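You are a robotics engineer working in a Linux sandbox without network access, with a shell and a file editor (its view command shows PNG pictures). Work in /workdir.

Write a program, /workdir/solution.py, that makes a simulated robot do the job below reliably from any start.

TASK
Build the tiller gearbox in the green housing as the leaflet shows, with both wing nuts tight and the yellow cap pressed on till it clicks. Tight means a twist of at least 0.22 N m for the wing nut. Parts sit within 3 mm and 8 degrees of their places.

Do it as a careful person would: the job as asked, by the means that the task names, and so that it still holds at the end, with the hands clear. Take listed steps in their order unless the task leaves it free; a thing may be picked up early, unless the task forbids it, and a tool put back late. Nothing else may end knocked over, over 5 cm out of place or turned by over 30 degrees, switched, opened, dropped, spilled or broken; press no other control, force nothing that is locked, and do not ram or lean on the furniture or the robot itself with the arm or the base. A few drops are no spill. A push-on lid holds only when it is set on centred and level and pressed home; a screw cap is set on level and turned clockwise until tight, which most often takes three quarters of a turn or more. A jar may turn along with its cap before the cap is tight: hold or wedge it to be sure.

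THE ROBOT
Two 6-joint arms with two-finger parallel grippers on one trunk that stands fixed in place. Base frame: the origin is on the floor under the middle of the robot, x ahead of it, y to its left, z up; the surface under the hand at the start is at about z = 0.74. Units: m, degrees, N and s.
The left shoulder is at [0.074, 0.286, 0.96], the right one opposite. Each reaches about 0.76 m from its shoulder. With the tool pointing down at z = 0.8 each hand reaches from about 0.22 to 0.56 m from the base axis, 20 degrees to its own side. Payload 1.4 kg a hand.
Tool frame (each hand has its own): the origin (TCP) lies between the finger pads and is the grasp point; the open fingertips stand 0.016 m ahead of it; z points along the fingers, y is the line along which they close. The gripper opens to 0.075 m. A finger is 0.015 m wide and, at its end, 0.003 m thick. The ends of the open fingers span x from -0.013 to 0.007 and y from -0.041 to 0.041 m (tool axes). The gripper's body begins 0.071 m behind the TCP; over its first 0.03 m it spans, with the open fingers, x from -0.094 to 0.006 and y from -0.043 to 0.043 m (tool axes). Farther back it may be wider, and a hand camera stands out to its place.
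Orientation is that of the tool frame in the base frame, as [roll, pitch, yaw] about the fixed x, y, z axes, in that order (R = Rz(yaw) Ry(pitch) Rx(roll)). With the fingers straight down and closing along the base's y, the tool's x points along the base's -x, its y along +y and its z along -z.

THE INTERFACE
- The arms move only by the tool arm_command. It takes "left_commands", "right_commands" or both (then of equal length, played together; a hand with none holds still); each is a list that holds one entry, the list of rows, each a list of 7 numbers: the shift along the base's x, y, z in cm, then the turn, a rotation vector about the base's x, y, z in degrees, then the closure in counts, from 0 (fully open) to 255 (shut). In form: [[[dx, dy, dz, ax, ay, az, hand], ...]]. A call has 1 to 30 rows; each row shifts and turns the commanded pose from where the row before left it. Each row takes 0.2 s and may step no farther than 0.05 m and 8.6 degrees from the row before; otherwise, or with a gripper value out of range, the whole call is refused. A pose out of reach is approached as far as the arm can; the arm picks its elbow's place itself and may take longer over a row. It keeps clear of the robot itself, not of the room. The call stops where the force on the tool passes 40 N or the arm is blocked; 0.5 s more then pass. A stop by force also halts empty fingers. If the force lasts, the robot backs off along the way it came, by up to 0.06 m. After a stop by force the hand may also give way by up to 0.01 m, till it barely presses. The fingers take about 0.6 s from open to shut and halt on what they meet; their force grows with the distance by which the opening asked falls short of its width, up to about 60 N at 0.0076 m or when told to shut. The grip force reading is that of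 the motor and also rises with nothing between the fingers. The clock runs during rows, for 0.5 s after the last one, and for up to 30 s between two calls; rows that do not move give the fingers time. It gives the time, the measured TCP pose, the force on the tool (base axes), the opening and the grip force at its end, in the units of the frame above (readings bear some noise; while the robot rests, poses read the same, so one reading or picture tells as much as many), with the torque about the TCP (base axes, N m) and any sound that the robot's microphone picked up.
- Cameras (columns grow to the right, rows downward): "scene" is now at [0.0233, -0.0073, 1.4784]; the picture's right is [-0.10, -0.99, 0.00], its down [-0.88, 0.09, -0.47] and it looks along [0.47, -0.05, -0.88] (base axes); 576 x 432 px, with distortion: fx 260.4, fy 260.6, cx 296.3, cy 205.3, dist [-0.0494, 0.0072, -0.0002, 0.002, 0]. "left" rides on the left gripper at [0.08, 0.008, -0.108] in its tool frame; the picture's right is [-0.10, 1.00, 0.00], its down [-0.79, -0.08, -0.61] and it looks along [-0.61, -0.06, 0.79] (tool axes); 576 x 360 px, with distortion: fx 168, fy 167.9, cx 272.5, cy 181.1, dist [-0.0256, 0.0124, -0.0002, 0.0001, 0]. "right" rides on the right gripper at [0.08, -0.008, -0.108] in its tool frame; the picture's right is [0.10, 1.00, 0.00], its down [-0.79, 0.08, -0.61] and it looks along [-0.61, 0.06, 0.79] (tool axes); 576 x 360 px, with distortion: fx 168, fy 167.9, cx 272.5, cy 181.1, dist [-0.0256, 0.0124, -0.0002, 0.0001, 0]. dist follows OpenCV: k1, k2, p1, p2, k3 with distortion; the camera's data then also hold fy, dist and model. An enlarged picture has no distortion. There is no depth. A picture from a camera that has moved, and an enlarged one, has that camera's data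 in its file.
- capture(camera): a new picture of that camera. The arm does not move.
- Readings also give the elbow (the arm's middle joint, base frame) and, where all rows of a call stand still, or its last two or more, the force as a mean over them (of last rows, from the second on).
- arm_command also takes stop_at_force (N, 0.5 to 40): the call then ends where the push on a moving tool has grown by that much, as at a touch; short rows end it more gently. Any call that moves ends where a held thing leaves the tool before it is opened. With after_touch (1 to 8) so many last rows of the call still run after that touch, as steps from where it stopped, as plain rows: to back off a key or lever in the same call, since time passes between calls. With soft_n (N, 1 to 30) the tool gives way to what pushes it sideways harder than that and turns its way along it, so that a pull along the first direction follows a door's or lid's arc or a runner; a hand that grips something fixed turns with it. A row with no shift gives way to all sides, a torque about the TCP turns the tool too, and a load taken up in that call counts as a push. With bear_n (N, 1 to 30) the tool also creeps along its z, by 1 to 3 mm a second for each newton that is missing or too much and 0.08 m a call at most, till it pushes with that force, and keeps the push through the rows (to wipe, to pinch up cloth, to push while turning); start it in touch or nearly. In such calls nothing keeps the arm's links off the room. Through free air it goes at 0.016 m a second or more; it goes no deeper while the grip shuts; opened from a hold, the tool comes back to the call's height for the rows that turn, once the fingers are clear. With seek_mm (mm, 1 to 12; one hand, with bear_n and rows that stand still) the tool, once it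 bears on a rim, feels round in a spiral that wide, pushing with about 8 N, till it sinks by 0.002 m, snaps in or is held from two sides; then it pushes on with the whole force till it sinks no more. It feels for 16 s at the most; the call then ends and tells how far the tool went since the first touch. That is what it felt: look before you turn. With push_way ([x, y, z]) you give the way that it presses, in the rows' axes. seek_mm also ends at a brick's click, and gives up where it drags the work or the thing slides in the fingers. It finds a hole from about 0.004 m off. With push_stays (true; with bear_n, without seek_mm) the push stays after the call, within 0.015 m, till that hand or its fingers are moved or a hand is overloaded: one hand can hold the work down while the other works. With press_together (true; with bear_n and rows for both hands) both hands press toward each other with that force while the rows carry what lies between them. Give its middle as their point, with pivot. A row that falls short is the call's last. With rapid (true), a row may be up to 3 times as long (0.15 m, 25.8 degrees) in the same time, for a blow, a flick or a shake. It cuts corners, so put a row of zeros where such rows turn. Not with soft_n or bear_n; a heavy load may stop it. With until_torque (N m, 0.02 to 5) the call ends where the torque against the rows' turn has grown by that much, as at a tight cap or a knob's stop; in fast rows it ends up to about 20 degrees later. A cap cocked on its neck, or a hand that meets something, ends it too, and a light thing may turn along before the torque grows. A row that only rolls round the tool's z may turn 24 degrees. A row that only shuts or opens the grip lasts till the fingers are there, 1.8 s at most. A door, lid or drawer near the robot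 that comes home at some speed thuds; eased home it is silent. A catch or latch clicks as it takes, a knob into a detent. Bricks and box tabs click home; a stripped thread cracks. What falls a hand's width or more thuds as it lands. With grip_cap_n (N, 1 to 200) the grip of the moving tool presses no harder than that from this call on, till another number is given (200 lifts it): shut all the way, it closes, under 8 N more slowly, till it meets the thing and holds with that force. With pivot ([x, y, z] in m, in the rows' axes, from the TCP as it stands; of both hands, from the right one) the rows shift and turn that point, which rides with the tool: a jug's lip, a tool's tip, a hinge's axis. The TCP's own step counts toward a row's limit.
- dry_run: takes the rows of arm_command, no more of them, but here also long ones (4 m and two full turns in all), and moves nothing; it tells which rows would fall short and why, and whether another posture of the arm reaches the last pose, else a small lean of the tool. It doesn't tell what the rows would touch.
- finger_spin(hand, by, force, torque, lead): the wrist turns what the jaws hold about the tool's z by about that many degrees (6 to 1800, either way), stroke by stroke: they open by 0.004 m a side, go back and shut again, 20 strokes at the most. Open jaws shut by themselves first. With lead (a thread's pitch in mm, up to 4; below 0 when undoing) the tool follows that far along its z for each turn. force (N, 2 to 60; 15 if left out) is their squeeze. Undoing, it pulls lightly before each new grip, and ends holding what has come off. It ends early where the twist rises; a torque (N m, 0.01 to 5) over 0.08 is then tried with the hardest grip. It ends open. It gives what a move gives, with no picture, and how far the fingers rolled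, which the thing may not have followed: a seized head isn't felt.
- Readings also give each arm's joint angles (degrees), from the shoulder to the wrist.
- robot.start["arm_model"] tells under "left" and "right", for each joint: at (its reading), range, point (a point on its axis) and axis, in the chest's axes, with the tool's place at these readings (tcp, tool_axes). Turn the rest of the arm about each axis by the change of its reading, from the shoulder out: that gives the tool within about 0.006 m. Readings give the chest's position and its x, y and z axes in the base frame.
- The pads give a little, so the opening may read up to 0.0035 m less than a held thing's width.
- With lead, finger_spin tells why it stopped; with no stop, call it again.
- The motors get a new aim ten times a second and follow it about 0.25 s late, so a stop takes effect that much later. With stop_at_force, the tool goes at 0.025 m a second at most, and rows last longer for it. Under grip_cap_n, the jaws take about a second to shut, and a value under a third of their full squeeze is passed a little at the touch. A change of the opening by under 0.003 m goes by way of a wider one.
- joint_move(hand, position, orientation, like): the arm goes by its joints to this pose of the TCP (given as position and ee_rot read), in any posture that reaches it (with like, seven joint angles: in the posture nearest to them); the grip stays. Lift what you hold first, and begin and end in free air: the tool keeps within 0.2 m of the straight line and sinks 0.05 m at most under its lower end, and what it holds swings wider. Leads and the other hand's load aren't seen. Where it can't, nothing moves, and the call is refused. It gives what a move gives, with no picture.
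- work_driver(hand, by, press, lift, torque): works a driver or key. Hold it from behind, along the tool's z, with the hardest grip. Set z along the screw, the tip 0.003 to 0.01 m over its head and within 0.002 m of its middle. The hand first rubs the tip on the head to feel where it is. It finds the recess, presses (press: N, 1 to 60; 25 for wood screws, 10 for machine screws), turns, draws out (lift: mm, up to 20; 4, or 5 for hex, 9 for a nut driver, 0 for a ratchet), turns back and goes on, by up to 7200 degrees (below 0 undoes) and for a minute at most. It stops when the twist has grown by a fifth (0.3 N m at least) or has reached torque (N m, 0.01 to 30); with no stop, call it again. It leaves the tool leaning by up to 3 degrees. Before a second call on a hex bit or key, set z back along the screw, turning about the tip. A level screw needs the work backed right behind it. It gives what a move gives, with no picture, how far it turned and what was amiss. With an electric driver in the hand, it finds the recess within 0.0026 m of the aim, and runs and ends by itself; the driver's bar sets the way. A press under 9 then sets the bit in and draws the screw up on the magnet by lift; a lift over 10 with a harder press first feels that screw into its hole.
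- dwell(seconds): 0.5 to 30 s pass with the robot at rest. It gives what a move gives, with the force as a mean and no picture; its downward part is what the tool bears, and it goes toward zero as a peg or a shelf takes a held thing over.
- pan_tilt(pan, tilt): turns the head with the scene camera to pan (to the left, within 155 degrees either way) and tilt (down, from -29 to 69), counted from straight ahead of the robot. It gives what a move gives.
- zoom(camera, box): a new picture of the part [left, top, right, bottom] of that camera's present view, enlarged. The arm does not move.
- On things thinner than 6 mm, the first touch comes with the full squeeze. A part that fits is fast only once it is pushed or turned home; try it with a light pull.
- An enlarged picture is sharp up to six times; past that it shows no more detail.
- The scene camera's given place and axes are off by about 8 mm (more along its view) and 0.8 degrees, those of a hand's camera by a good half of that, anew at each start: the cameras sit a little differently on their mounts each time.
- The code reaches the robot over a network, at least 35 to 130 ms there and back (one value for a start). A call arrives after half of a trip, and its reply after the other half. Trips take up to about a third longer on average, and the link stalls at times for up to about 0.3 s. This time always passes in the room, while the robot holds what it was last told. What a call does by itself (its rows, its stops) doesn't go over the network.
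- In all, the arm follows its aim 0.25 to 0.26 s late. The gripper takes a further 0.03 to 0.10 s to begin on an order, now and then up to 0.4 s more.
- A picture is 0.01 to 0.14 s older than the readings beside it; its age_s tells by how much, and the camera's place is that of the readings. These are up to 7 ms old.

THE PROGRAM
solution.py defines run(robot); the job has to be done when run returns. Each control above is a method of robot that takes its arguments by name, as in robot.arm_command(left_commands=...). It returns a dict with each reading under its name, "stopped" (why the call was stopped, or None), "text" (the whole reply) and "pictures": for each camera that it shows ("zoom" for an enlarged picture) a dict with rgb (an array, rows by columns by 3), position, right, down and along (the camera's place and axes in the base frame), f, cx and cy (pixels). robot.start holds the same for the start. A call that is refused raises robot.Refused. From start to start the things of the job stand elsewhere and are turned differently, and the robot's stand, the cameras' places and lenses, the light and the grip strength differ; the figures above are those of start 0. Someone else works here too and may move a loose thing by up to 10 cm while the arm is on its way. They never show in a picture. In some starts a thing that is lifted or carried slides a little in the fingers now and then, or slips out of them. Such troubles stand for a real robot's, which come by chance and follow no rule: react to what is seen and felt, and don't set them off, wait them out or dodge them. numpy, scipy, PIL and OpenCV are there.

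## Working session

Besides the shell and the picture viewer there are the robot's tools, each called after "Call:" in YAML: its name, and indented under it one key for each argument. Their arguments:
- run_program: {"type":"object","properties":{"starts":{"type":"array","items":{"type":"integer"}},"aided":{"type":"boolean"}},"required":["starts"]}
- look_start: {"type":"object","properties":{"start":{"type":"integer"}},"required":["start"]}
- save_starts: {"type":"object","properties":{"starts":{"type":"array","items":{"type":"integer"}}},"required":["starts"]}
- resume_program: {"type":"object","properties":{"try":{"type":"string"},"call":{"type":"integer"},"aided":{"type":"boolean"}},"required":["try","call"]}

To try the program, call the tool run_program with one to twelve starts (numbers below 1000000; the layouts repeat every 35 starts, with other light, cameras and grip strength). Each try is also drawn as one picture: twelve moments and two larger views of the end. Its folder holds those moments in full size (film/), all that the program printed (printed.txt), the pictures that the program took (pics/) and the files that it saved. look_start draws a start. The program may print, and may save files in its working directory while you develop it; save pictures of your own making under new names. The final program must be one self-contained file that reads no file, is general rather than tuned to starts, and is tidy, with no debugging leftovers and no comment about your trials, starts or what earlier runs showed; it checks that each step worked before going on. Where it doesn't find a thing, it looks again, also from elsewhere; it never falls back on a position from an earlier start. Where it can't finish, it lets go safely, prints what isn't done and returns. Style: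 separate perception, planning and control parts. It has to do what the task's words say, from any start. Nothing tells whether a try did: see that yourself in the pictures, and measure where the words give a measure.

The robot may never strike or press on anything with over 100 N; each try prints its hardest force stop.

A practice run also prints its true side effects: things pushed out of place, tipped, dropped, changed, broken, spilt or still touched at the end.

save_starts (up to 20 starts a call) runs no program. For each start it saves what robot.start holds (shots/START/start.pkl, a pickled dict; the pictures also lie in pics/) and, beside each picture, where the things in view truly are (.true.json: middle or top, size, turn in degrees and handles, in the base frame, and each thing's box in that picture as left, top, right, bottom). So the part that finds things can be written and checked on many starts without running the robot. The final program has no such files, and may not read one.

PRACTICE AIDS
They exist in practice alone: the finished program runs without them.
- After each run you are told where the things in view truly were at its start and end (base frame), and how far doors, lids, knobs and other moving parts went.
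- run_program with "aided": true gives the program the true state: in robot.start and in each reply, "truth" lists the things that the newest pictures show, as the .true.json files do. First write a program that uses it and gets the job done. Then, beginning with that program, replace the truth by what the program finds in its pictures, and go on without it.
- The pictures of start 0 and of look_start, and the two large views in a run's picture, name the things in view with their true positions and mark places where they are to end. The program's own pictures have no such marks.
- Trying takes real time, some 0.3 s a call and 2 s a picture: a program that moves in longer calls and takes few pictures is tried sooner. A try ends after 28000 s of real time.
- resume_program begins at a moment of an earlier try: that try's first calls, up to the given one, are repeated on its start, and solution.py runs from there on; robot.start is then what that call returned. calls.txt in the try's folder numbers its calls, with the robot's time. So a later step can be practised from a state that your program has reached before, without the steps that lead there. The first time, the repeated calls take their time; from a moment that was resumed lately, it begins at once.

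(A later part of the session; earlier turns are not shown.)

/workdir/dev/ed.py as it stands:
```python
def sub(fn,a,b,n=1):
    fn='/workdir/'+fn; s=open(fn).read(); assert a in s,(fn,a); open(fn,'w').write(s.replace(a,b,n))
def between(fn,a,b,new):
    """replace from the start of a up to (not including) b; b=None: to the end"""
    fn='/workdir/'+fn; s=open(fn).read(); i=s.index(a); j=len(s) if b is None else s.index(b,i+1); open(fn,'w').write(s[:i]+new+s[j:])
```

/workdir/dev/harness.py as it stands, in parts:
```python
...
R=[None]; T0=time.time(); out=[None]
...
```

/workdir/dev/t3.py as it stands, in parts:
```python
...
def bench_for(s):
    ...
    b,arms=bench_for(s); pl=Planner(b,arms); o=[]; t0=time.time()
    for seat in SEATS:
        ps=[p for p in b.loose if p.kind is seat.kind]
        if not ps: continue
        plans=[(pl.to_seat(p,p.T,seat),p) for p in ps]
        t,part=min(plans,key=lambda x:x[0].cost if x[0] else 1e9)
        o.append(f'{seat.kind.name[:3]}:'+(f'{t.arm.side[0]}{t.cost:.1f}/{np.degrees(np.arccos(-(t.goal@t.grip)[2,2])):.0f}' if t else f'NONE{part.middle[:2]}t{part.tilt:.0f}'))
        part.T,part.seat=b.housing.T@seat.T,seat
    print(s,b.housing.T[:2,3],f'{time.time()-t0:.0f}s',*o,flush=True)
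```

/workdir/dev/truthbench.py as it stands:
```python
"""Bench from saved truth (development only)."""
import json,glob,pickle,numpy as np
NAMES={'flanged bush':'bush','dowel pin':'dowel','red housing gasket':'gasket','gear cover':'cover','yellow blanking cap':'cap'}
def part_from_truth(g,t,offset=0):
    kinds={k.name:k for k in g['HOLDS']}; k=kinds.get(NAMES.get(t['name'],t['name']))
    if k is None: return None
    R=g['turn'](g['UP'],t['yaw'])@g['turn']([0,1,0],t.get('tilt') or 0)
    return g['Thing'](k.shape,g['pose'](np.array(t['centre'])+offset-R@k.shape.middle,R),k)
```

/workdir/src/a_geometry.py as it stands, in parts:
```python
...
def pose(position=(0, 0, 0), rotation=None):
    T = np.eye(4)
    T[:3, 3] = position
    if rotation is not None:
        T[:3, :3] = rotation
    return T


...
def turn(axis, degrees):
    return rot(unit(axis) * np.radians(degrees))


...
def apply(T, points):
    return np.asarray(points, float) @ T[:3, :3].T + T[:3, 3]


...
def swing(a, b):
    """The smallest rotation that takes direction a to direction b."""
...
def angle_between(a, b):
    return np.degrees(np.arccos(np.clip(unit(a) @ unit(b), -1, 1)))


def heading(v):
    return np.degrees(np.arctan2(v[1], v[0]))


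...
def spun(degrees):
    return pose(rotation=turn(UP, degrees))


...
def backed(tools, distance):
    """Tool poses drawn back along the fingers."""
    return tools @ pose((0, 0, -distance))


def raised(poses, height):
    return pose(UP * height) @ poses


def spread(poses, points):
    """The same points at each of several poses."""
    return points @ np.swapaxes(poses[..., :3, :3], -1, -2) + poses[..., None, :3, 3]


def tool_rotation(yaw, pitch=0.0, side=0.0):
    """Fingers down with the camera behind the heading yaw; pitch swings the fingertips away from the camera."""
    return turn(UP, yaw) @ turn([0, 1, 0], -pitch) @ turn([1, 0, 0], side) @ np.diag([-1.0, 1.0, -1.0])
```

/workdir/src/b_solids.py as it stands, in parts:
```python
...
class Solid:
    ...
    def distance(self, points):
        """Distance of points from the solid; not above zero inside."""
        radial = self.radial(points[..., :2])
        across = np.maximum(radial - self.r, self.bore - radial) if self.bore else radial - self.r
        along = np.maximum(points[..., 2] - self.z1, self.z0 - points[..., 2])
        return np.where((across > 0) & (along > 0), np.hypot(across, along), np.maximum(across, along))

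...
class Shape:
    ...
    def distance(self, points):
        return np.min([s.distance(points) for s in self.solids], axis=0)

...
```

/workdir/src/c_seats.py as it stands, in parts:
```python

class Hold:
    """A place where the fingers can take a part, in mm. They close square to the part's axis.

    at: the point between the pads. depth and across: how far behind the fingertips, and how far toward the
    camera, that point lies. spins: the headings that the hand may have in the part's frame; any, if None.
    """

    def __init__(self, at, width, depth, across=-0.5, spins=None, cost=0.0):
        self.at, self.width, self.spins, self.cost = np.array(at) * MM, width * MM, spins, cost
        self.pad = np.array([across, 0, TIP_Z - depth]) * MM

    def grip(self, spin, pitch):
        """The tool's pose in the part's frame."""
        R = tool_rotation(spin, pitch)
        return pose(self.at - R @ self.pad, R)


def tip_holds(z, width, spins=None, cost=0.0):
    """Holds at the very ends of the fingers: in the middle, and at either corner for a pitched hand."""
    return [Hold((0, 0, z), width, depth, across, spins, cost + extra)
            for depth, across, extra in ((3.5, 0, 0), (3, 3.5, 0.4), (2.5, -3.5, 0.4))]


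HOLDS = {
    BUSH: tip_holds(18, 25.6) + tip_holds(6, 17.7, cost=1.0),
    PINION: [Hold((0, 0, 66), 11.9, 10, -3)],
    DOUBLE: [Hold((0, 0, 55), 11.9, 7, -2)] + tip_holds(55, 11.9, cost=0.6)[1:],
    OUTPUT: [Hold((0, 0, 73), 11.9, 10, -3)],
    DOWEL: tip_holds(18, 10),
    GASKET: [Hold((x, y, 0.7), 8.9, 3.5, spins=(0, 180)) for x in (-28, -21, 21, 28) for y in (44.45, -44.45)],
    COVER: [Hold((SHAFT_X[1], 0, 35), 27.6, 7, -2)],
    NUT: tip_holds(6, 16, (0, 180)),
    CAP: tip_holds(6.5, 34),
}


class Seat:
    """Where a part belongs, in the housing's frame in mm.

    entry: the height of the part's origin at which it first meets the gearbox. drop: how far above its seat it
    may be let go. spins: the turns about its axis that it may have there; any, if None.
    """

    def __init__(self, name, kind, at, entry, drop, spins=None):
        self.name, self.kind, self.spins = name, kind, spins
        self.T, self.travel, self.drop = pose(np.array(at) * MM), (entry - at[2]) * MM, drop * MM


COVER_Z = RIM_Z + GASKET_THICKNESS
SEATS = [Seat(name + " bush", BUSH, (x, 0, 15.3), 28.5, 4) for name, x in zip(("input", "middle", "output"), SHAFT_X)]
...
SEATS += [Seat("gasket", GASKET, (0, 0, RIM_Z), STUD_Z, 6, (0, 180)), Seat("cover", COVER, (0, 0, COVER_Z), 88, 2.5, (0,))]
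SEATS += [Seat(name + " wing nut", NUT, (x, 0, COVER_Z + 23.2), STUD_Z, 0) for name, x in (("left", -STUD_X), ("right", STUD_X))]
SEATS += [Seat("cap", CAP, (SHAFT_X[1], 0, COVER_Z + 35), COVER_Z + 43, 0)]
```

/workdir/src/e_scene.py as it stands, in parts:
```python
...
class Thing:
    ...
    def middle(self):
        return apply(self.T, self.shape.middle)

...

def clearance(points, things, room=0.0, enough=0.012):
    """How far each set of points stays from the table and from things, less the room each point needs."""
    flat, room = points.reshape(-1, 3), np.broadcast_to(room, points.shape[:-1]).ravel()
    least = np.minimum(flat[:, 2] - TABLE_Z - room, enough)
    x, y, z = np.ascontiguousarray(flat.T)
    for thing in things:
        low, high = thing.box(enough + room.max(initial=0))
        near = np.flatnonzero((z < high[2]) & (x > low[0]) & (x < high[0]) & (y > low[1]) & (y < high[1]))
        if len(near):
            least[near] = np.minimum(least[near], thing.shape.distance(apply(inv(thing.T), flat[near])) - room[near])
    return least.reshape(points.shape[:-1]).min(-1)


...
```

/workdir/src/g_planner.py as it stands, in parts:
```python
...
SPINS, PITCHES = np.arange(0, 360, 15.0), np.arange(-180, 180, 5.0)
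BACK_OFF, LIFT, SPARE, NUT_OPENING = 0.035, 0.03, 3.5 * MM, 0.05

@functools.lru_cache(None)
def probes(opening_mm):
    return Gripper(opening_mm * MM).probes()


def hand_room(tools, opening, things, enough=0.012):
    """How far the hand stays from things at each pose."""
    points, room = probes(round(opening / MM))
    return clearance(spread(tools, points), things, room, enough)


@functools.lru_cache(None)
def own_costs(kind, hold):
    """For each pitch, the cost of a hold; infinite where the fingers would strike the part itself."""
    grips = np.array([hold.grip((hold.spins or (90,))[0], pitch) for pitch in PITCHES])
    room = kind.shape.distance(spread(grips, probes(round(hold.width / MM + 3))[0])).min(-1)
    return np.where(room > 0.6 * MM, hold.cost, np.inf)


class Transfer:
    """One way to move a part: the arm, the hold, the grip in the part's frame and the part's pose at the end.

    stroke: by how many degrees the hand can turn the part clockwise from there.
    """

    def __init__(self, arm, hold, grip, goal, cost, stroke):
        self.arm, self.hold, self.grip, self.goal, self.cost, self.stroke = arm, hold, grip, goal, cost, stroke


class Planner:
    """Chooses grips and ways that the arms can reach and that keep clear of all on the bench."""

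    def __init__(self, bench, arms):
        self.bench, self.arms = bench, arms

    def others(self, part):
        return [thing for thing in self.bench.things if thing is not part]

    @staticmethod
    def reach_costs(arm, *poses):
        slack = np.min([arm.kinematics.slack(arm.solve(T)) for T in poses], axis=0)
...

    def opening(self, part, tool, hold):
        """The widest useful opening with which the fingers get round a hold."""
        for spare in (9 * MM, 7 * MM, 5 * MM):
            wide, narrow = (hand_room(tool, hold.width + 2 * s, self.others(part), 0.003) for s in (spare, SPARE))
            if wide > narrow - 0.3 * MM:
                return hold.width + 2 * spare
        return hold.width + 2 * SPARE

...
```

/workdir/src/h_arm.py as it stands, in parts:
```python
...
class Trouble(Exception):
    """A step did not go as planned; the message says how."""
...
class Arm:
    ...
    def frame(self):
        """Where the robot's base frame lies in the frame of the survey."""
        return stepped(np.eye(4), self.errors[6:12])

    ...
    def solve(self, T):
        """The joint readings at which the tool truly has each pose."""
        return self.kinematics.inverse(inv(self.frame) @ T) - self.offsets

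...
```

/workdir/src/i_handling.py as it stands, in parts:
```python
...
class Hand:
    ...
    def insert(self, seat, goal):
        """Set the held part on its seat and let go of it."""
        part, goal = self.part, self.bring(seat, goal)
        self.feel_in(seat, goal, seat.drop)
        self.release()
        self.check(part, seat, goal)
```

```bash
cd /workdir && python3 - <<'E'
import sys; sys.path.insert(0,'dev')
from ed import *
between('src/c_seats.py','class Hold:','class Seat:','''class Hold:
    """A place where the fingers can take a part, in mm. They close square to the z of `axes` in the part's frame.

    at: the point between the pads. depth and across: how far behind the fingertips, and how far toward the
    camera, that point lies. spins: the headings that the hand may have about that z; any, if None.
    """

    def __init__(self, at, width, depth, across=-0.5, spins=None, cost=0.0, pitches=(-180, 180), axes=np.eye(3)):
        self.at, self.width, self.spins, self.cost = np.array(at) * MM, width * MM, spins, cost
        self.pad, self.pitches, self.axes = np.array([across, 0, TIP_Z - depth]) * MM, pitches, axes

    def grips(self, spins, pitches):
        """The tool's pose in the part's frame for each spin and pitch."""
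        about = np.array([pose(self.at, self.axes @ turn(UP, spin)) for spin in spins])
        return about[:, None] @ np.array([pose(rotation=tool_rotation(0, pitch)) for pitch in pitches]) @ pose(-self.pad)


def tip_holds(z, width, cost=0.0, **limits):
    """Holds at the very ends of the fingers: in the middle, and at either corner for a pitched hand."""
    return [Hold((0, 0, z), width, depth, across, cost=cost + extra, **limits)
            for depth, across, extra in ((3.5, 0, 0), (3, 3.5, 0.4), (2.5, -3.5, 0.4))]


HOLDS = {
    BUSH: tip_holds(18, 25.6) + tip_holds(6, 17.7, 1.0),
    PINION: [Hold((0, 0, 66), 11.9, 10, -3)],
    DOUBLE: [Hold((0, 0, 55), 11.9, 7, -2)] + tip_holds(55, 11.9, 0.6)[1:],
    OUTPUT: [Hold((0, 0, 73), 11.9, 10, -3)],
    DOWEL: tip_holds(18, 10) + tip_holds(12, 23.8, 1.0, spins=(0, 180), axes=turn([1, 0, 0], 90))[:1],
    GASKET: [Hold((x, y, 0.7), 8.9, 3.5, spins=(0, 180)) for x in (-28, -21, 21, 28) for y in (44.45, -44.45)],
    COVER: [Hold((SHAFT_X[1], 0, 35), 27.6, 7, -2)],
    NUT: tip_holds(6.5, 16, spins=(0, 180))[:2] + tip_holds(6.5, 37.2, 1.5, spins=(90, 270), pitches=(-15, 45))[:1],
    CAP: tip_holds(6.5, 34),
}


''')
sub('src/c_seats.py','''SEATS += [Seat(name + " wing nut", NUT, (x, 0, COVER_Z + 23.2), STUD_Z, 0)''','''SEATS += [Seat(name + " wing nut", NUT, (x, 0, COVER_Z + 23), STUD_Z, 0)''')
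sub('src/c_seats.py','''(SHAFT_X[1], 0, COVER_Z + 35), COVER_Z + 43, 0)]''','''(SHAFT_X[1], 0, COVER_Z + 34), COVER_Z + 43, 4.5)]''')
sub('src/c_seats.py','COVER_Z = RIM_Z + GASKET_THICKNESS','COVER_Z = RIM_Z + GASKET_THICKNESS - 0.3')
sub('src/e_scene.py','def clearance(points, things, room=0.0, enough=0.012):','def clearance(points, things, room=0.0, enough=0.012, floor=TABLE_Z):')
sub('src/e_scene.py','flat[:, 2] - TABLE_Z - room, enough','flat[:, 2] - floor - room, enough')
between('src/g_planner.py','@functools.lru_cache(None)\ndef own_costs','    def opening','''@functools.lru_cache(None)
def own_costs(kind, hold):
    """For each pitch, the cost of a hold; infinite where the fingers would strike the part itself."""
    grips = hold.grips((hold.spins or (90,))[:1], PITCHES)[0]
    room = kind.shape.distance(spread(grips, probes(round(hold.width / MM + 3))[0])).min(-1)
    return np.where((room > 0.6 * MM) & (PITCHES >= hold.pitches[0]) & (PITCHES <= hold.pitches[1]), hold.cost, np.inf)


def on_table(kind, R, spot):
    """The pose of a part that touches the table with its middle over a spot."""
    height = -((kind.skin - kind.shape.middle) @ R[2]).min()
    return pose(np.r_[spot[:2], TABLE_Z + height] - R @ kind.shape.middle, R)


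def come_to_rest(kind, T):
    """How a part will lie after it is let go on the table."""
    tilt = min((0, *kind.tilts), key=lambda tilt: abs(tilt - angle_between(T[:3, 2], UP)))
    axis = turn(UP, heading(T[:3, 2])) @ turn([0, 1, 0], tilt) @ UP
    return on_table(kind, swing(T[:3, 2], axis) @ T[:3, :3], apply(T, kind.shape.middle))


class Transfer:
    """One way to move a part: the arm, the hold, the grip in the part's frame and the part's pose at the end.

    stroke: by how many degrees the hand can turn the part clockwise from there. seat: None if it goes to the table.
    """

    def __init__(self, part, arm, hold, grip, goal, cost, stroke):
        self.part, self.arm, self.hold, self.grip, self.goal = part, arm, hold, grip, goal
        self.cost, self.stroke, self.seat = cost, stroke, None


class Planner:
    """Chooses grips and ways that the arms can reach and that keep clear of all on the bench."""

    def __init__(self, bench, arms):
        self.bench, self.arms = bench, arms

    def others(self, part):
        return [thing for thing in self.bench.things if thing is not part]

    def rate(self, part, tools, opening, rise, drop=0.0, wanted=True):
        """The cost, for each arm, of holding a part with the tool at each pose and rising with it."""
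        lean = np.degrees(np.arccos(np.clip(-tools[..., 2, 2], -1, 1)))
        chosen = (lean < 66) & wanted
        tools, costs = tools[chosen], np.full((len(self.arms), *lean.shape), np.inf)
        poses = np.array([tools, backed(tools, BACK_OFF), raised(tools, rise)])
        slack = np.array([arm.kinematics.slack(arm.solve(poses)).min(0) for arm in self.arms])
        rated = np.where(slack > 4, (np.maximum(20 - slack, 0) / 11) ** 2, np.inf)
        reached = np.isfinite(rated).any(0)
        room = hand_room(raised(poses[:, reached], drop), opening, self.others(part), 0.008).min(0) / MM
        rated[:, reached] += np.where(room > 0.4, 3 / (room.clip(0) + 1), np.inf)
        costs[:, chosen] = rated + (lean[chosen] / 28) ** 2
        return costs

    def transfers(self, part, T, goals, rise=LIFT, drop=0.0, any_spin=False, stroke=0):
        """For each goal that can be reached, the cheapest way to take a part there from the pose T.

        With any_spin the part may end turned about its axis. With a stroke, the open hand must be able to turn that far.
        """
        best = {}
        for hold in HOLDS[part.kind]:
            if hold.cost and any(plan.cost < 3 + hold.cost for plan in best.values()):
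                break
            # The first spin keeps the fingers level on a leaning part.
            spins = hold.spins or SPINS + (heading(T[2, :2]) if abs(T[2, 2]) < 0.99 else 0)
            grips, opening, own = hold.grips(spins, PITCHES), hold.width + 2 * SPARE, own_costs(part.kind, hold)
            picks = self.rate(part, T @ grips, opening, LIFT, wanted=np.isfinite(own)) + own
            free = any_spin and hold.axes[2, 2] == 1
            for k, goal in enumerate(goals if np.isfinite(picks).any() else ()):
                if free:
                    places = self.rate(part, goal @ hold.grips(SPINS, PITCHES), NUT_OPENING if stroke else opening,
                                       rise, drop, np.isfinite(picks).any((0, 1)))
                    places = np.max([np.roll(places, n, axis=1) for n in range(stroke // 15 + 1)], axis=0)
                    totals = picks[:, :, None] + places[:, None]
                else:
                    totals = (picks + self.rate(part, goal @ grips, opening, rise, drop, np.isfinite(picks).any(0)))[:, :, None]
                arm, first, last, pitch = np.unravel_index(totals.argmin(), totals.shape)
                if totals.min() < (best[k].cost if k in best else np.inf):
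                    end = goal @ spun(SPINS[last] - spins[first]) if free else goal
                    best[k] = Transfer(part, self.arms[arm], hold, grips[first, pitch], end, totals.min(), stroke)
        return sorted(best.values(), key=lambda plan: plan.cost)

    def to_seat(self, part, T, seat):
        """The best way to take a part from the pose T straight to its seat, or None."""
        goals = [self.bench.housing.T @ seat.T @ spun(spin) for spin in seat.spins or (0,)]
        plans = [plan for stroke in ((180, 90) if seat.kind is NUT else (0,))
                 for plan in self.transfers(part, T, goals, seat.travel + 0.012, seat.drop, seat.spins is None, stroke)]
        for plan in plans:
            plan.seat, plan.cost = seat, plan.cost + 2 * (plan.stroke == 90)
        return min(plans, key=lambda plan: plan.cost, default=None)

    def free_spots(self, part):
        """A few roomy places on the table that both arms, or one of them, reach with ease."""
        grid = apply(self.bench.housing.T, [(x, y, 0.005) for x in np.arange(-0.45, 0.46, 0.02) for y in np.arange(-0.18, 0.15, 0.02)])
        room = clearance(grid[:, None], self.others(part), enough=0.15, floor=0) - part.shape.extent.min()
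        crowding = np.where((room > 0.014) & (grid[:, 0] > 0.2), 0.06 / room.clip(0.01), np.inf)
        strain = np.array([((np.linalg.norm((grid - arm.kinematics.base)[:, :2], axis=1) - 0.33) / 0.1) ** 2 for arm in self.arms])
        spots = []
        for costs in (strain.max(0), *strain, strain.max(0)):
            costs = costs + crowding + sum(9.0 * (np.linalg.norm(grid - spot, axis=1) < 0.07) for spot in spots)
            spots += [grid[costs.argmin()]] if np.isfinite(costs.min()) else []
        return spots

    def to_table(self, part, R, any_spin):
        """Ways to put a part down on a free spot, with the attitude R turned to any heading."""
        kind, level = part.kind, abs(R[2, 2]) > 0.99
        headings = [0] if level and any_spin else np.arange(0, 90 if level and kind is NUT else 360, 30)
        goals = [on_table(kind, turn(UP, angle) @ R, spot) for spot in self.free_spots(part) for angle in headings]
        goals = [T for T in goals if clearance(apply(T, kind.skin), self.others(part), floor=0) > 0.008]
        return self.transfers(part, part.T, goals, any_spin=any_spin)

    def steps_aside(self, part):
        """Ways to put a part down so that it is easier to take: upright, else on its side, else as it lies."""
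        kind = part.kind
        if part.tilt < 30:
            yield self.to_table(part, np.eye(3), kind.period < 90)
        if 8 < part.tilt < 130:
            yield self.to_table(part, np.eye(3), True)
        if part.tilt > 130:
            yield self.to_table(part, turn([0, 1, 0], 90), True)
        if part.tilt > 30:
            yield self.to_table(part, come_to_rest(kind, part.T)[:3, :3], False)

    def by_way_of_table(self, part, seat):
        """The best first step for a part that has to be put down on its way, with the cost of the whole way."""
        best = None
        for rank, steps in enumerate(self.steps_aside(part)):
            for step in steps[:8]:
                then = self.to_seat(part, come_to_rest(part.kind, step.goal), seat)
                step.cost += 2 + then.cost if then else 50 + 20 * rank
                best = step if not best or step.cost < best.cost else best
                if then and then.cost < 5:
                    return best
        return best

    def next_move(self, seat):
        """What to move next so that a seat gets filled: its part, or else something that is in that part's way."""
        parts = [part for part in self.bench.loose if part.kind is seat.kind]
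        plans = list(filter(None, (self.to_seat(part, part.T, seat) for part in parts)))
        if all(plan.cost > 9 for plan in plans) and seat.kind is not GASKET:
            plans += filter(None, (self.by_way_of_table(part, seat) for part in parts))
        for part in parts if not plans else ():
            for other in self.bench.loose:
                if other.kind not in (seat.kind, GASKET) and clearance(part.middle[None], [other], enough=0.06, floor=0) < 0.06:
                    plans += next(filter(None, self.steps_aside(other)), [])[:1]
        if not plans:
            raise Trouble("no hand can take the " + seat.kind.name + " to its place")
        return min(plans, key=lambda plan: plan.cost)

''')
open('dev/t3.py','a').write('')
between('dev/t3.py',"    for seat in SEATS:",None,'''    for seat in SEATS:
        for _ in range(4):
            if not [p for p in b.loose if p.kind is seat.kind]: break
            t1=time.time()
            try: t=pl.next_move(seat)
            except Trouble as e: o.append(f'NONE-{seat.name}'); break
            part=t.part; lean=lambda T:np.degrees(np.arccos(-(T@t.grip)[2,2]))
            o.append(f'{part.kind.name[:3]}:{t.arm.side[0]}{t.cost:.1f}/{lean(part.T):.0f}/{lean(t.goal):.0f}'+(f's{t.stroke}h{t.hold.width*1e3:.0f}' if t.stroke else '')+('' if t.seat else f'->{t.goal[:2,3].round(2)}t{angle_between(t.goal[:3,2],UP):.0f}({time.time()-t1:.0f}s)'))
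            if t.seat: part.T,part.seat=b.housing.T@seat.T,seat; break
            part.T=come_to_rest(part.kind,t.goal)
    print(s,b.housing.T[:2,3],f'{time.time()-t0:.0f}s',*o,flush=True)
''')
E
(python3 dev/t3.py 0 1 2 3 4 5 > /tmp/a.txt 2>&1 &  python3 dev/t3.py 6 7 8 9 10 11 > /tmp/b.txt 2>&1; wait); cat /tmp/a.txt /tmp/b.txt
```

```text
0 [ 0.424 -0.064] 17s bus:r0.7/0/0 bus:r0.7/0/0 bus:r2.8/25/25 inp:r3.0/30/30 dou:r0.7/0/0 out:r0.7/0/0 dow:r0.7/0/0 dow:r0.7/0/0 gas:l1.1/5/5 cov:l1.9/20/20 win:l2.4/5/5s180h16 NONE-right wing nut cap:r3.7/19/5
1 [0.472 0.094] 17s bus:l0.7/0/0 bus:l2.9/25/25 bus:r2.1/20/20 inp:l1.0/5/5 dou:l2.0/20/20 out:r2.3/25/25 dow:l3.1/30/30 dow:r1.8/20/20 gas:l1.3/5/5 cov:l1.8/5/5 win:l2.4/5/5s180h16 NONE-right wing nut cap:r4.1/29/30
2 [ 0.428 -0.023] 160s bus:r0.7/0/0 bus:r0.7/0/0 bus:r73.2/0/0->[ 0.25 -0.09]t180(39s) bus:l73.4/0/0->[ 0.25 -0.09]t180(36s) bus:l73.4/0/0->[ 0.25 -0.09]t180(34s) bus:l73.4/0/0->[ 0.25 -0.09]t180(33s) inp:r0.8/5/5 dou:r0.7/0/0 out:r3.4/32/30 dow:l2.0/15/15 gas:l1.0/0/0 cov:l2.8/25/25 win:l2.4/5/5s180h16 win:r2.0/5/5s180h16 cap:r2.9/20/20
3 [0.428 0.033] 14s bus:l0.7/0/0 bus:r0.8/5/5 bus:r1.8/20/20 inp:r1.9/20/20 dou:l2.4/25/25 out:r0.7/0/0 dow:l0.8/5/5 dow:l1.0/10/10 gas:l1.0/0/0 cov:l0.7/5/5 win:l2.4/5/5s180h16 win:r2.0/5/5s180h16 cap:r4.4/30/30
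4 [ 0.378 -0.067] 24s bus:r0.7/0/0 bus:r1.3/10/10 bus:r1.4/15/15 inp:r1.1/5/5 dou:r0.7/0/0 out:r0.7/0/0 dow:r13.9/0/0->[0.28 0.01]t90(13s) dow:r8.4/45/45 gas:l1.2/0/0 cov:l1.1/0/0 win:r2.3/5/5s180h16 win:r3.5/5/5s180h37 cap:r3.0/4/25
5 [0.363 0.015] 87s bus:r0.7/0/0 bus:l3.8/30/30 bus:l73.2/0/0->[0.36 0.46]t180(22s) bus:l73.4/0/0->[0.36 0.46]t180(18s) bus:l73.4/0/0->[0.36 0.46]t180(15s) bus:l73.4/0/0->[0.36 0.46]t180(16s) inp:l2.0/20/20 dou:r0.7/0/0 out:r0.7/0/0 dow:r0.7/0/0 dow:r0.7/0/0 gas:l1.0/0/0 cov:l0.7/0/0 win:r5.2/20/20s90h16 win:r4.9/15/15s180h37 cap:r1.3/0/0
6 [ 0.427 -0.071] 13s bus:r0.7/0/0 bus:r0.7/0/0 bus:r1.6/10/10 inp:r1.2/10/10 dou:r0.7/0/0 out:r0.7/1/0 dow:r0.7/0/0 dow:r0.9/0/0 gas:l1.3/5/5 cov:l2.0/20/20 win:l2.5/10/10s180h16 NONE-right wing nut cap:r3.5/25/25
7 [ 0.375 -0.022] 17s bus:r0.7/0/0 bus:l0.7/0/0 bus:r1.2/10/10 inp:r0.7/0/0 dou:r0.7/0/0 out:r1.4/10/10 dow:r0.7/0/0 dow:r0.7/0/0 gas:l1.0/0/0 cov:l0.7/5/5 win:l2.9/15/15s180h16 NONE-right wing nut cap:r3.4/15/15
8 [0.422 0.032] 16s bus:r1.8/10/10 bus:r0.7/0/0 bus:r0.7/0/0 inp:l0.7/0/0 dou:l3.0/30/30 out:r0.7/0/0 dow:l1.4/10/10 gas:l1.0/0/0 cov:l0.7/5/5 win:l2.4/5/5s180h16 win:r2.0/5/5s180h16 cap:r4.2/30/30
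9 [ 0.414 -0.022] 19s bus:l0.7/0/0 bus:r0.7/0/0 bus:r0.7/0/0 inp:l0.7/0/0 dou:r0.7/0/0 out:r1.6/10/10 dow:r0.8/0/0 dow:r2.4/25/25 gas:l1.0/0/0 cov:l1.0/10/10 win:l2.9/15/15s180h16 NONE-right wing nut cap:r1.3/0/0
10 [ 0.476 -0.058] 17s bus:r1.1/5/5 bus:r2.8/25/25 bus:r4.2/35/35 inp:r1.1/10/10 dou:r0.7/5/5 out:r0.7/0/0 dow:r4.0/35/35 dow:r6.8/45/45 gas:l1.8/15/15 cov:l5.0/20/20->[ 0.3  -0.01]t0(3s) cov:r1.2/15/15 win:l3.2/10/10s180h16 win:r2.9/10/10s180h16 cap:r8.1/29/50
11 [0.47  0.031] 18s bus:r2.5/25/25 bus:r1.7/5/5 bus:r3.8/30/30 inp:l0.7/0/0 dou:r5.7/24/50 out:r1.2/5/5 dow:l2.0/20/20 dow:r0.7/0/0 gas:l1.0/0/0 cov:l1.2/15/15 win:l2.4/5/5s180h16 win:l6.0/0/0->[0.29 0.  ]t0(2s) win:r2.4/10/10s180h16 cap:r1.9/11/20
```

```bash
cd /workdir && python3 - <<'E'
import sys; sys.path.insert(0,'dev')
from ed import *
sub('src/g_planner.py','np.arange(0, 90 if level and kind is NUT else 360, 30)','np.arange(0, 360, 30)')
E
cat > dev/t7.py <<'E'
from t3 import *
for s in (2,5):
  b,arms=bench_for(s); pl=Planner(b,arms)
  part=[p for p in b.loose if p.kind is BUSH and p.tilt>45][0]
  print(part.middle,[x[:2].round(2) for x in pl.free_spots(part)])
  for hold in HOLDS[BUSH]:
    G=hold.grips(SPINS,PITCHES); own=own_costs(BUSH,hold); op=hold.width+2*SPARE
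    picks=pl.rate(part,part.T@G,op,LIFT)+own
    rng=lambda m:' '.join(f'{a:.0f}' for a,ok,p,n in zip(PITCHES,m,np.roll(m,1),np.roll(m,-1)) if ok and not(p and n))
    print(hold.at*1e3,hold.pad*1e3,'own',rng(np.isfinite(own)),'| pick',rng(np.isfinite(picks).any((0,1))),end=' | ')
    for tilt in (90,105,76,0):
        m=np.zeros(len(PITCHES),bool)
        for a in range(0,360,30): m|=np.isfinite(pl.rate(part,on_table(BUSH,turn(UP,a)@turn([0,1,0],tilt),pl.free_spots(part)[0])@G[::12],op,LIFT)+own).any((0,1))
        print(tilt,':',rng(m),end=' | ')
    print()
E
python3 dev/t7.py
```

```text
[ 0.308 -0.131  0.751] [array([ 0.25, -0.09]), array([0.37, 0.43]), array([ 0.31, -0.13]), array([0.25, 0.01])]
[ 0.  0. 18.] [ 0.   0.  12.5] own  | pick  | 90 : -125 -45 60 135 | 105 : -140 -60 75 150 | 76 : -110 -30 45 120 | 0 : -35 45 | 
[ 0.  0. 18.] [ 3.5  0.  13. ] own  | pick -180 -175 | 90 : -120 -45 55 135 | 105 : -135 -60 70 150 | 76 : -105 -30 40 120 | 0 : -35 45 | 
[ 0.  0. 18.] [-3.5  0.  13.5] own  | pick -175 150 | 90 : -125 -45 55 135 | 105 : -140 -60 70 150 | 76 : -115 -30 40 120 | 0 : -35 45 | 
[0. 0. 6.] [ 0.   0.  12.5] own -130 -105 -85 125 | pick -135 145 | 90 : -105 -85 125 135 | 105 : -140 -130 -105 -85 125 150 | 76 : -105 -85 | 0 :  | 
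[0. 0. 6.] [ 3.5  0.  13. ] own -65 150 | pick -130 150 | 90 : -125 -65 | 105 : -140 -65 150 155 | 76 : -110 -65 | 0 :  | 
[0. 0. 6.] [-3.5  0.  13.5] own -150 100 | pick -150 145 | 90 : 100 135 | 105 : 100 150 | 76 : 100 120 | 0 :  | 
[ 0.25  -0.081  0.751] [array([0.2, 0. ]), array([0.36, 0.46]), array([ 0.22, -0.08]), array([0.2 , 0.08])]
[ 0.  0. 18.] [ 0.   0.  12.5] own  | pick  | 90 : -120 -105 60 75 | 105 : -135 -120 75 90 | 76 : -110 -90 45 65 | 0 : -35 -10 | 
[ 0.  0. 18.] [ 3.5  0.  13. ] own  | pick -180 -175 | 90 : -120 -105 60 75 | 105 : -135 -120 75 90 | 76 : -105 -90 45 65 | 0 : -35 -10 | 
[ 0.  0. 18.] [-3.5  0.  13.5] own  | pick -175 150 | 90 : -125 -105 60 80 | 105 : -140 -120 70 95 | 76 : -110 -90 45 65 | 0 : -35 -10 | 
[0. 0. 6.] [ 0.   0.  12.5] own -130 -105 -85 125 | pick -135 145 | 90 : -105 | 105 : -140 -130 150 | 76 : -105 -90 | 0 :  | 
[0. 0. 6.] [ 3.5  0.  13. ] own -65 150 | pick -130 150 | 90 : -120 -105 | 105 : -135 -115 150 | 76 : -105 -90 | 0 :  | 
[0. 0. 6.] [-3.5  0.  13.5] own -150 100 | pick -150 140 | 90 :  | 105 : 150 | 76 :  | 0 :  | 
```

```bash
cd /workdir && python3 - <<'E'
import sys; sys.path.insert(0,'dev')
from ed import *
sub('src/g_planner.py','turn([0, 1, 0], 90), True)','turn([0, 1, 0], 100), True)')
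E
(python3 dev/t3.py 0 1 2 > /tmp/a.txt 2>&1 &  python3 dev/t3.py 5 6 7 9 > /tmp/b.txt 2>&1; wait); cat /tmp/a.txt /tmp/b.txt
```

```text
0 [ 0.424 -0.064] 19s bus:r0.7/0/0 bus:r0.7/0/0 bus:r2.8/25/25 inp:r3.0/30/30 dou:r0.7/0/0 out:r0.7/0/0 dow:r0.7/0/0 dow:r0.7/0/0 gas:l1.1/5/5 cov:l1.9/20/20 win:l2.4/5/5s180h16 NONE-right wing nut cap:r3.7/19/5
1 [0.472 0.094] 14s bus:l0.7/0/0 bus:l2.9/25/25 bus:r2.1/20/20 inp:l1.0/5/5 dou:l2.0/20/20 out:r2.3/25/25 dow:l3.1/30/30 dow:r1.8/20/20 gas:l1.3/5/5 cov:l1.8/5/5 win:l2.4/5/5s180h16 NONE-right wing nut cap:r4.1/29/30
2 [ 0.428 -0.023] 26s bus:r0.7/0/0 bus:r0.7/0/0 bus:l12.6/45/35->[0.38 0.42]t100(12s) bus:l4.8/31/45 inp:r0.8/5/5 dou:r0.7/0/0 out:r3.4/32/30 dow:l2.0/15/15 gas:l1.0/0/0 cov:l2.8/25/25 win:l2.4/5/5s180h16 win:r2.0/5/5s180h16 cap:r2.9/20/20
5 [0.363 0.015] 47s bus:r0.7/0/0 bus:l3.8/30/30 bus:l13.2/45/35->[0.35 0.47]t100(26s) bus:l5.4/21/55 inp:l2.0/20/20 dou:r0.7/0/0 out:r0.7/0/0 dow:r0.7/0/0 dow:r0.7/0/0 gas:l1.0/0/0 cov:l0.7/0/0 win:r5.2/20/20s90h16 win:r4.9/15/15s180h37 cap:r1.3/0/0
6 [ 0.427 -0.071] 10s bus:r0.7/0/0 bus:r0.7/0/0 bus:r1.6/10/10 inp:r1.2/10/10 dou:r0.7/0/0 out:r0.7/1/0 dow:r0.7/0/0 dow:r0.9/0/0 gas:l1.3/5/5 cov:l2.0/20/20 win:l2.5/10/10s180h16 NONE-right wing nut cap:r3.5/25/25
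7 [ 0.375 -0.022] 11s bus:r0.7/0/0 bus:l0.7/0/0 bus:r1.2/10/10 inp:r0.7/0/0 dou:r0.7/0/0 out:r1.4/10/10 dow:r0.7/0/0 dow:r0.7/0/0 gas:l1.0/0/0 cov:l0.7/5/5 win:l2.9/15/15s180h16 NONE-right wing nut cap:r3.4/15/15
9 [ 0.414 -0.022] 12s bus:l0.7/0/0 bus:r0.7/0/0 bus:r0.7/0/0 inp:l0.7/0/0 dou:r0.7/0/0 out:r1.6/10/10 dow:r0.8/0/0 dow:r2.4/25/25 gas:l1.0/0/0 cov:l1.0/10/10 win:l2.9/15/15s180h16 NONE-right wing nut cap:r1.3/0/0
```

```bash
cd /workdir; ls; ls src dev; wc -l src/*
```

```text
dev
pics
runs
shots
solution.py
src
start0
tools
view
dev:
__pycache__
brief.py
devlog.py
ed.py
fit_housing.py
fit_parts.py
fit_parts2.py
harness.py
modelfit.py
old_b_solids.py
rimfit.py
simple.py
stiff.py
stub_main.py
stub_multi.py
survey_data.py
t1.py
t2.py
t3.py
t4.py
t5.py
t6.py
t7.py
times.py
truthbench.py
vis.py

src:
a_geometry.py
b_solids.py
c_parts.py
c_robot.py
c_seats.py
d_vision.py
e_scene.py
f_kinematics.py
g_planner.py
h_arm.py
i_handling.py
  133 src/a_geometry.py
  173 src/b_solids.py
  129 src/c_parts.py
   61 src/c_robot.py
   57 src/c_seats.py
  228 src/d_vision.py
  207 src/e_scene.py
   85 src/f_kinematics.py
  207 src/g_planner.py
  225 src/h_arm.py
  216 src/i_handling.py
 1721 total
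```

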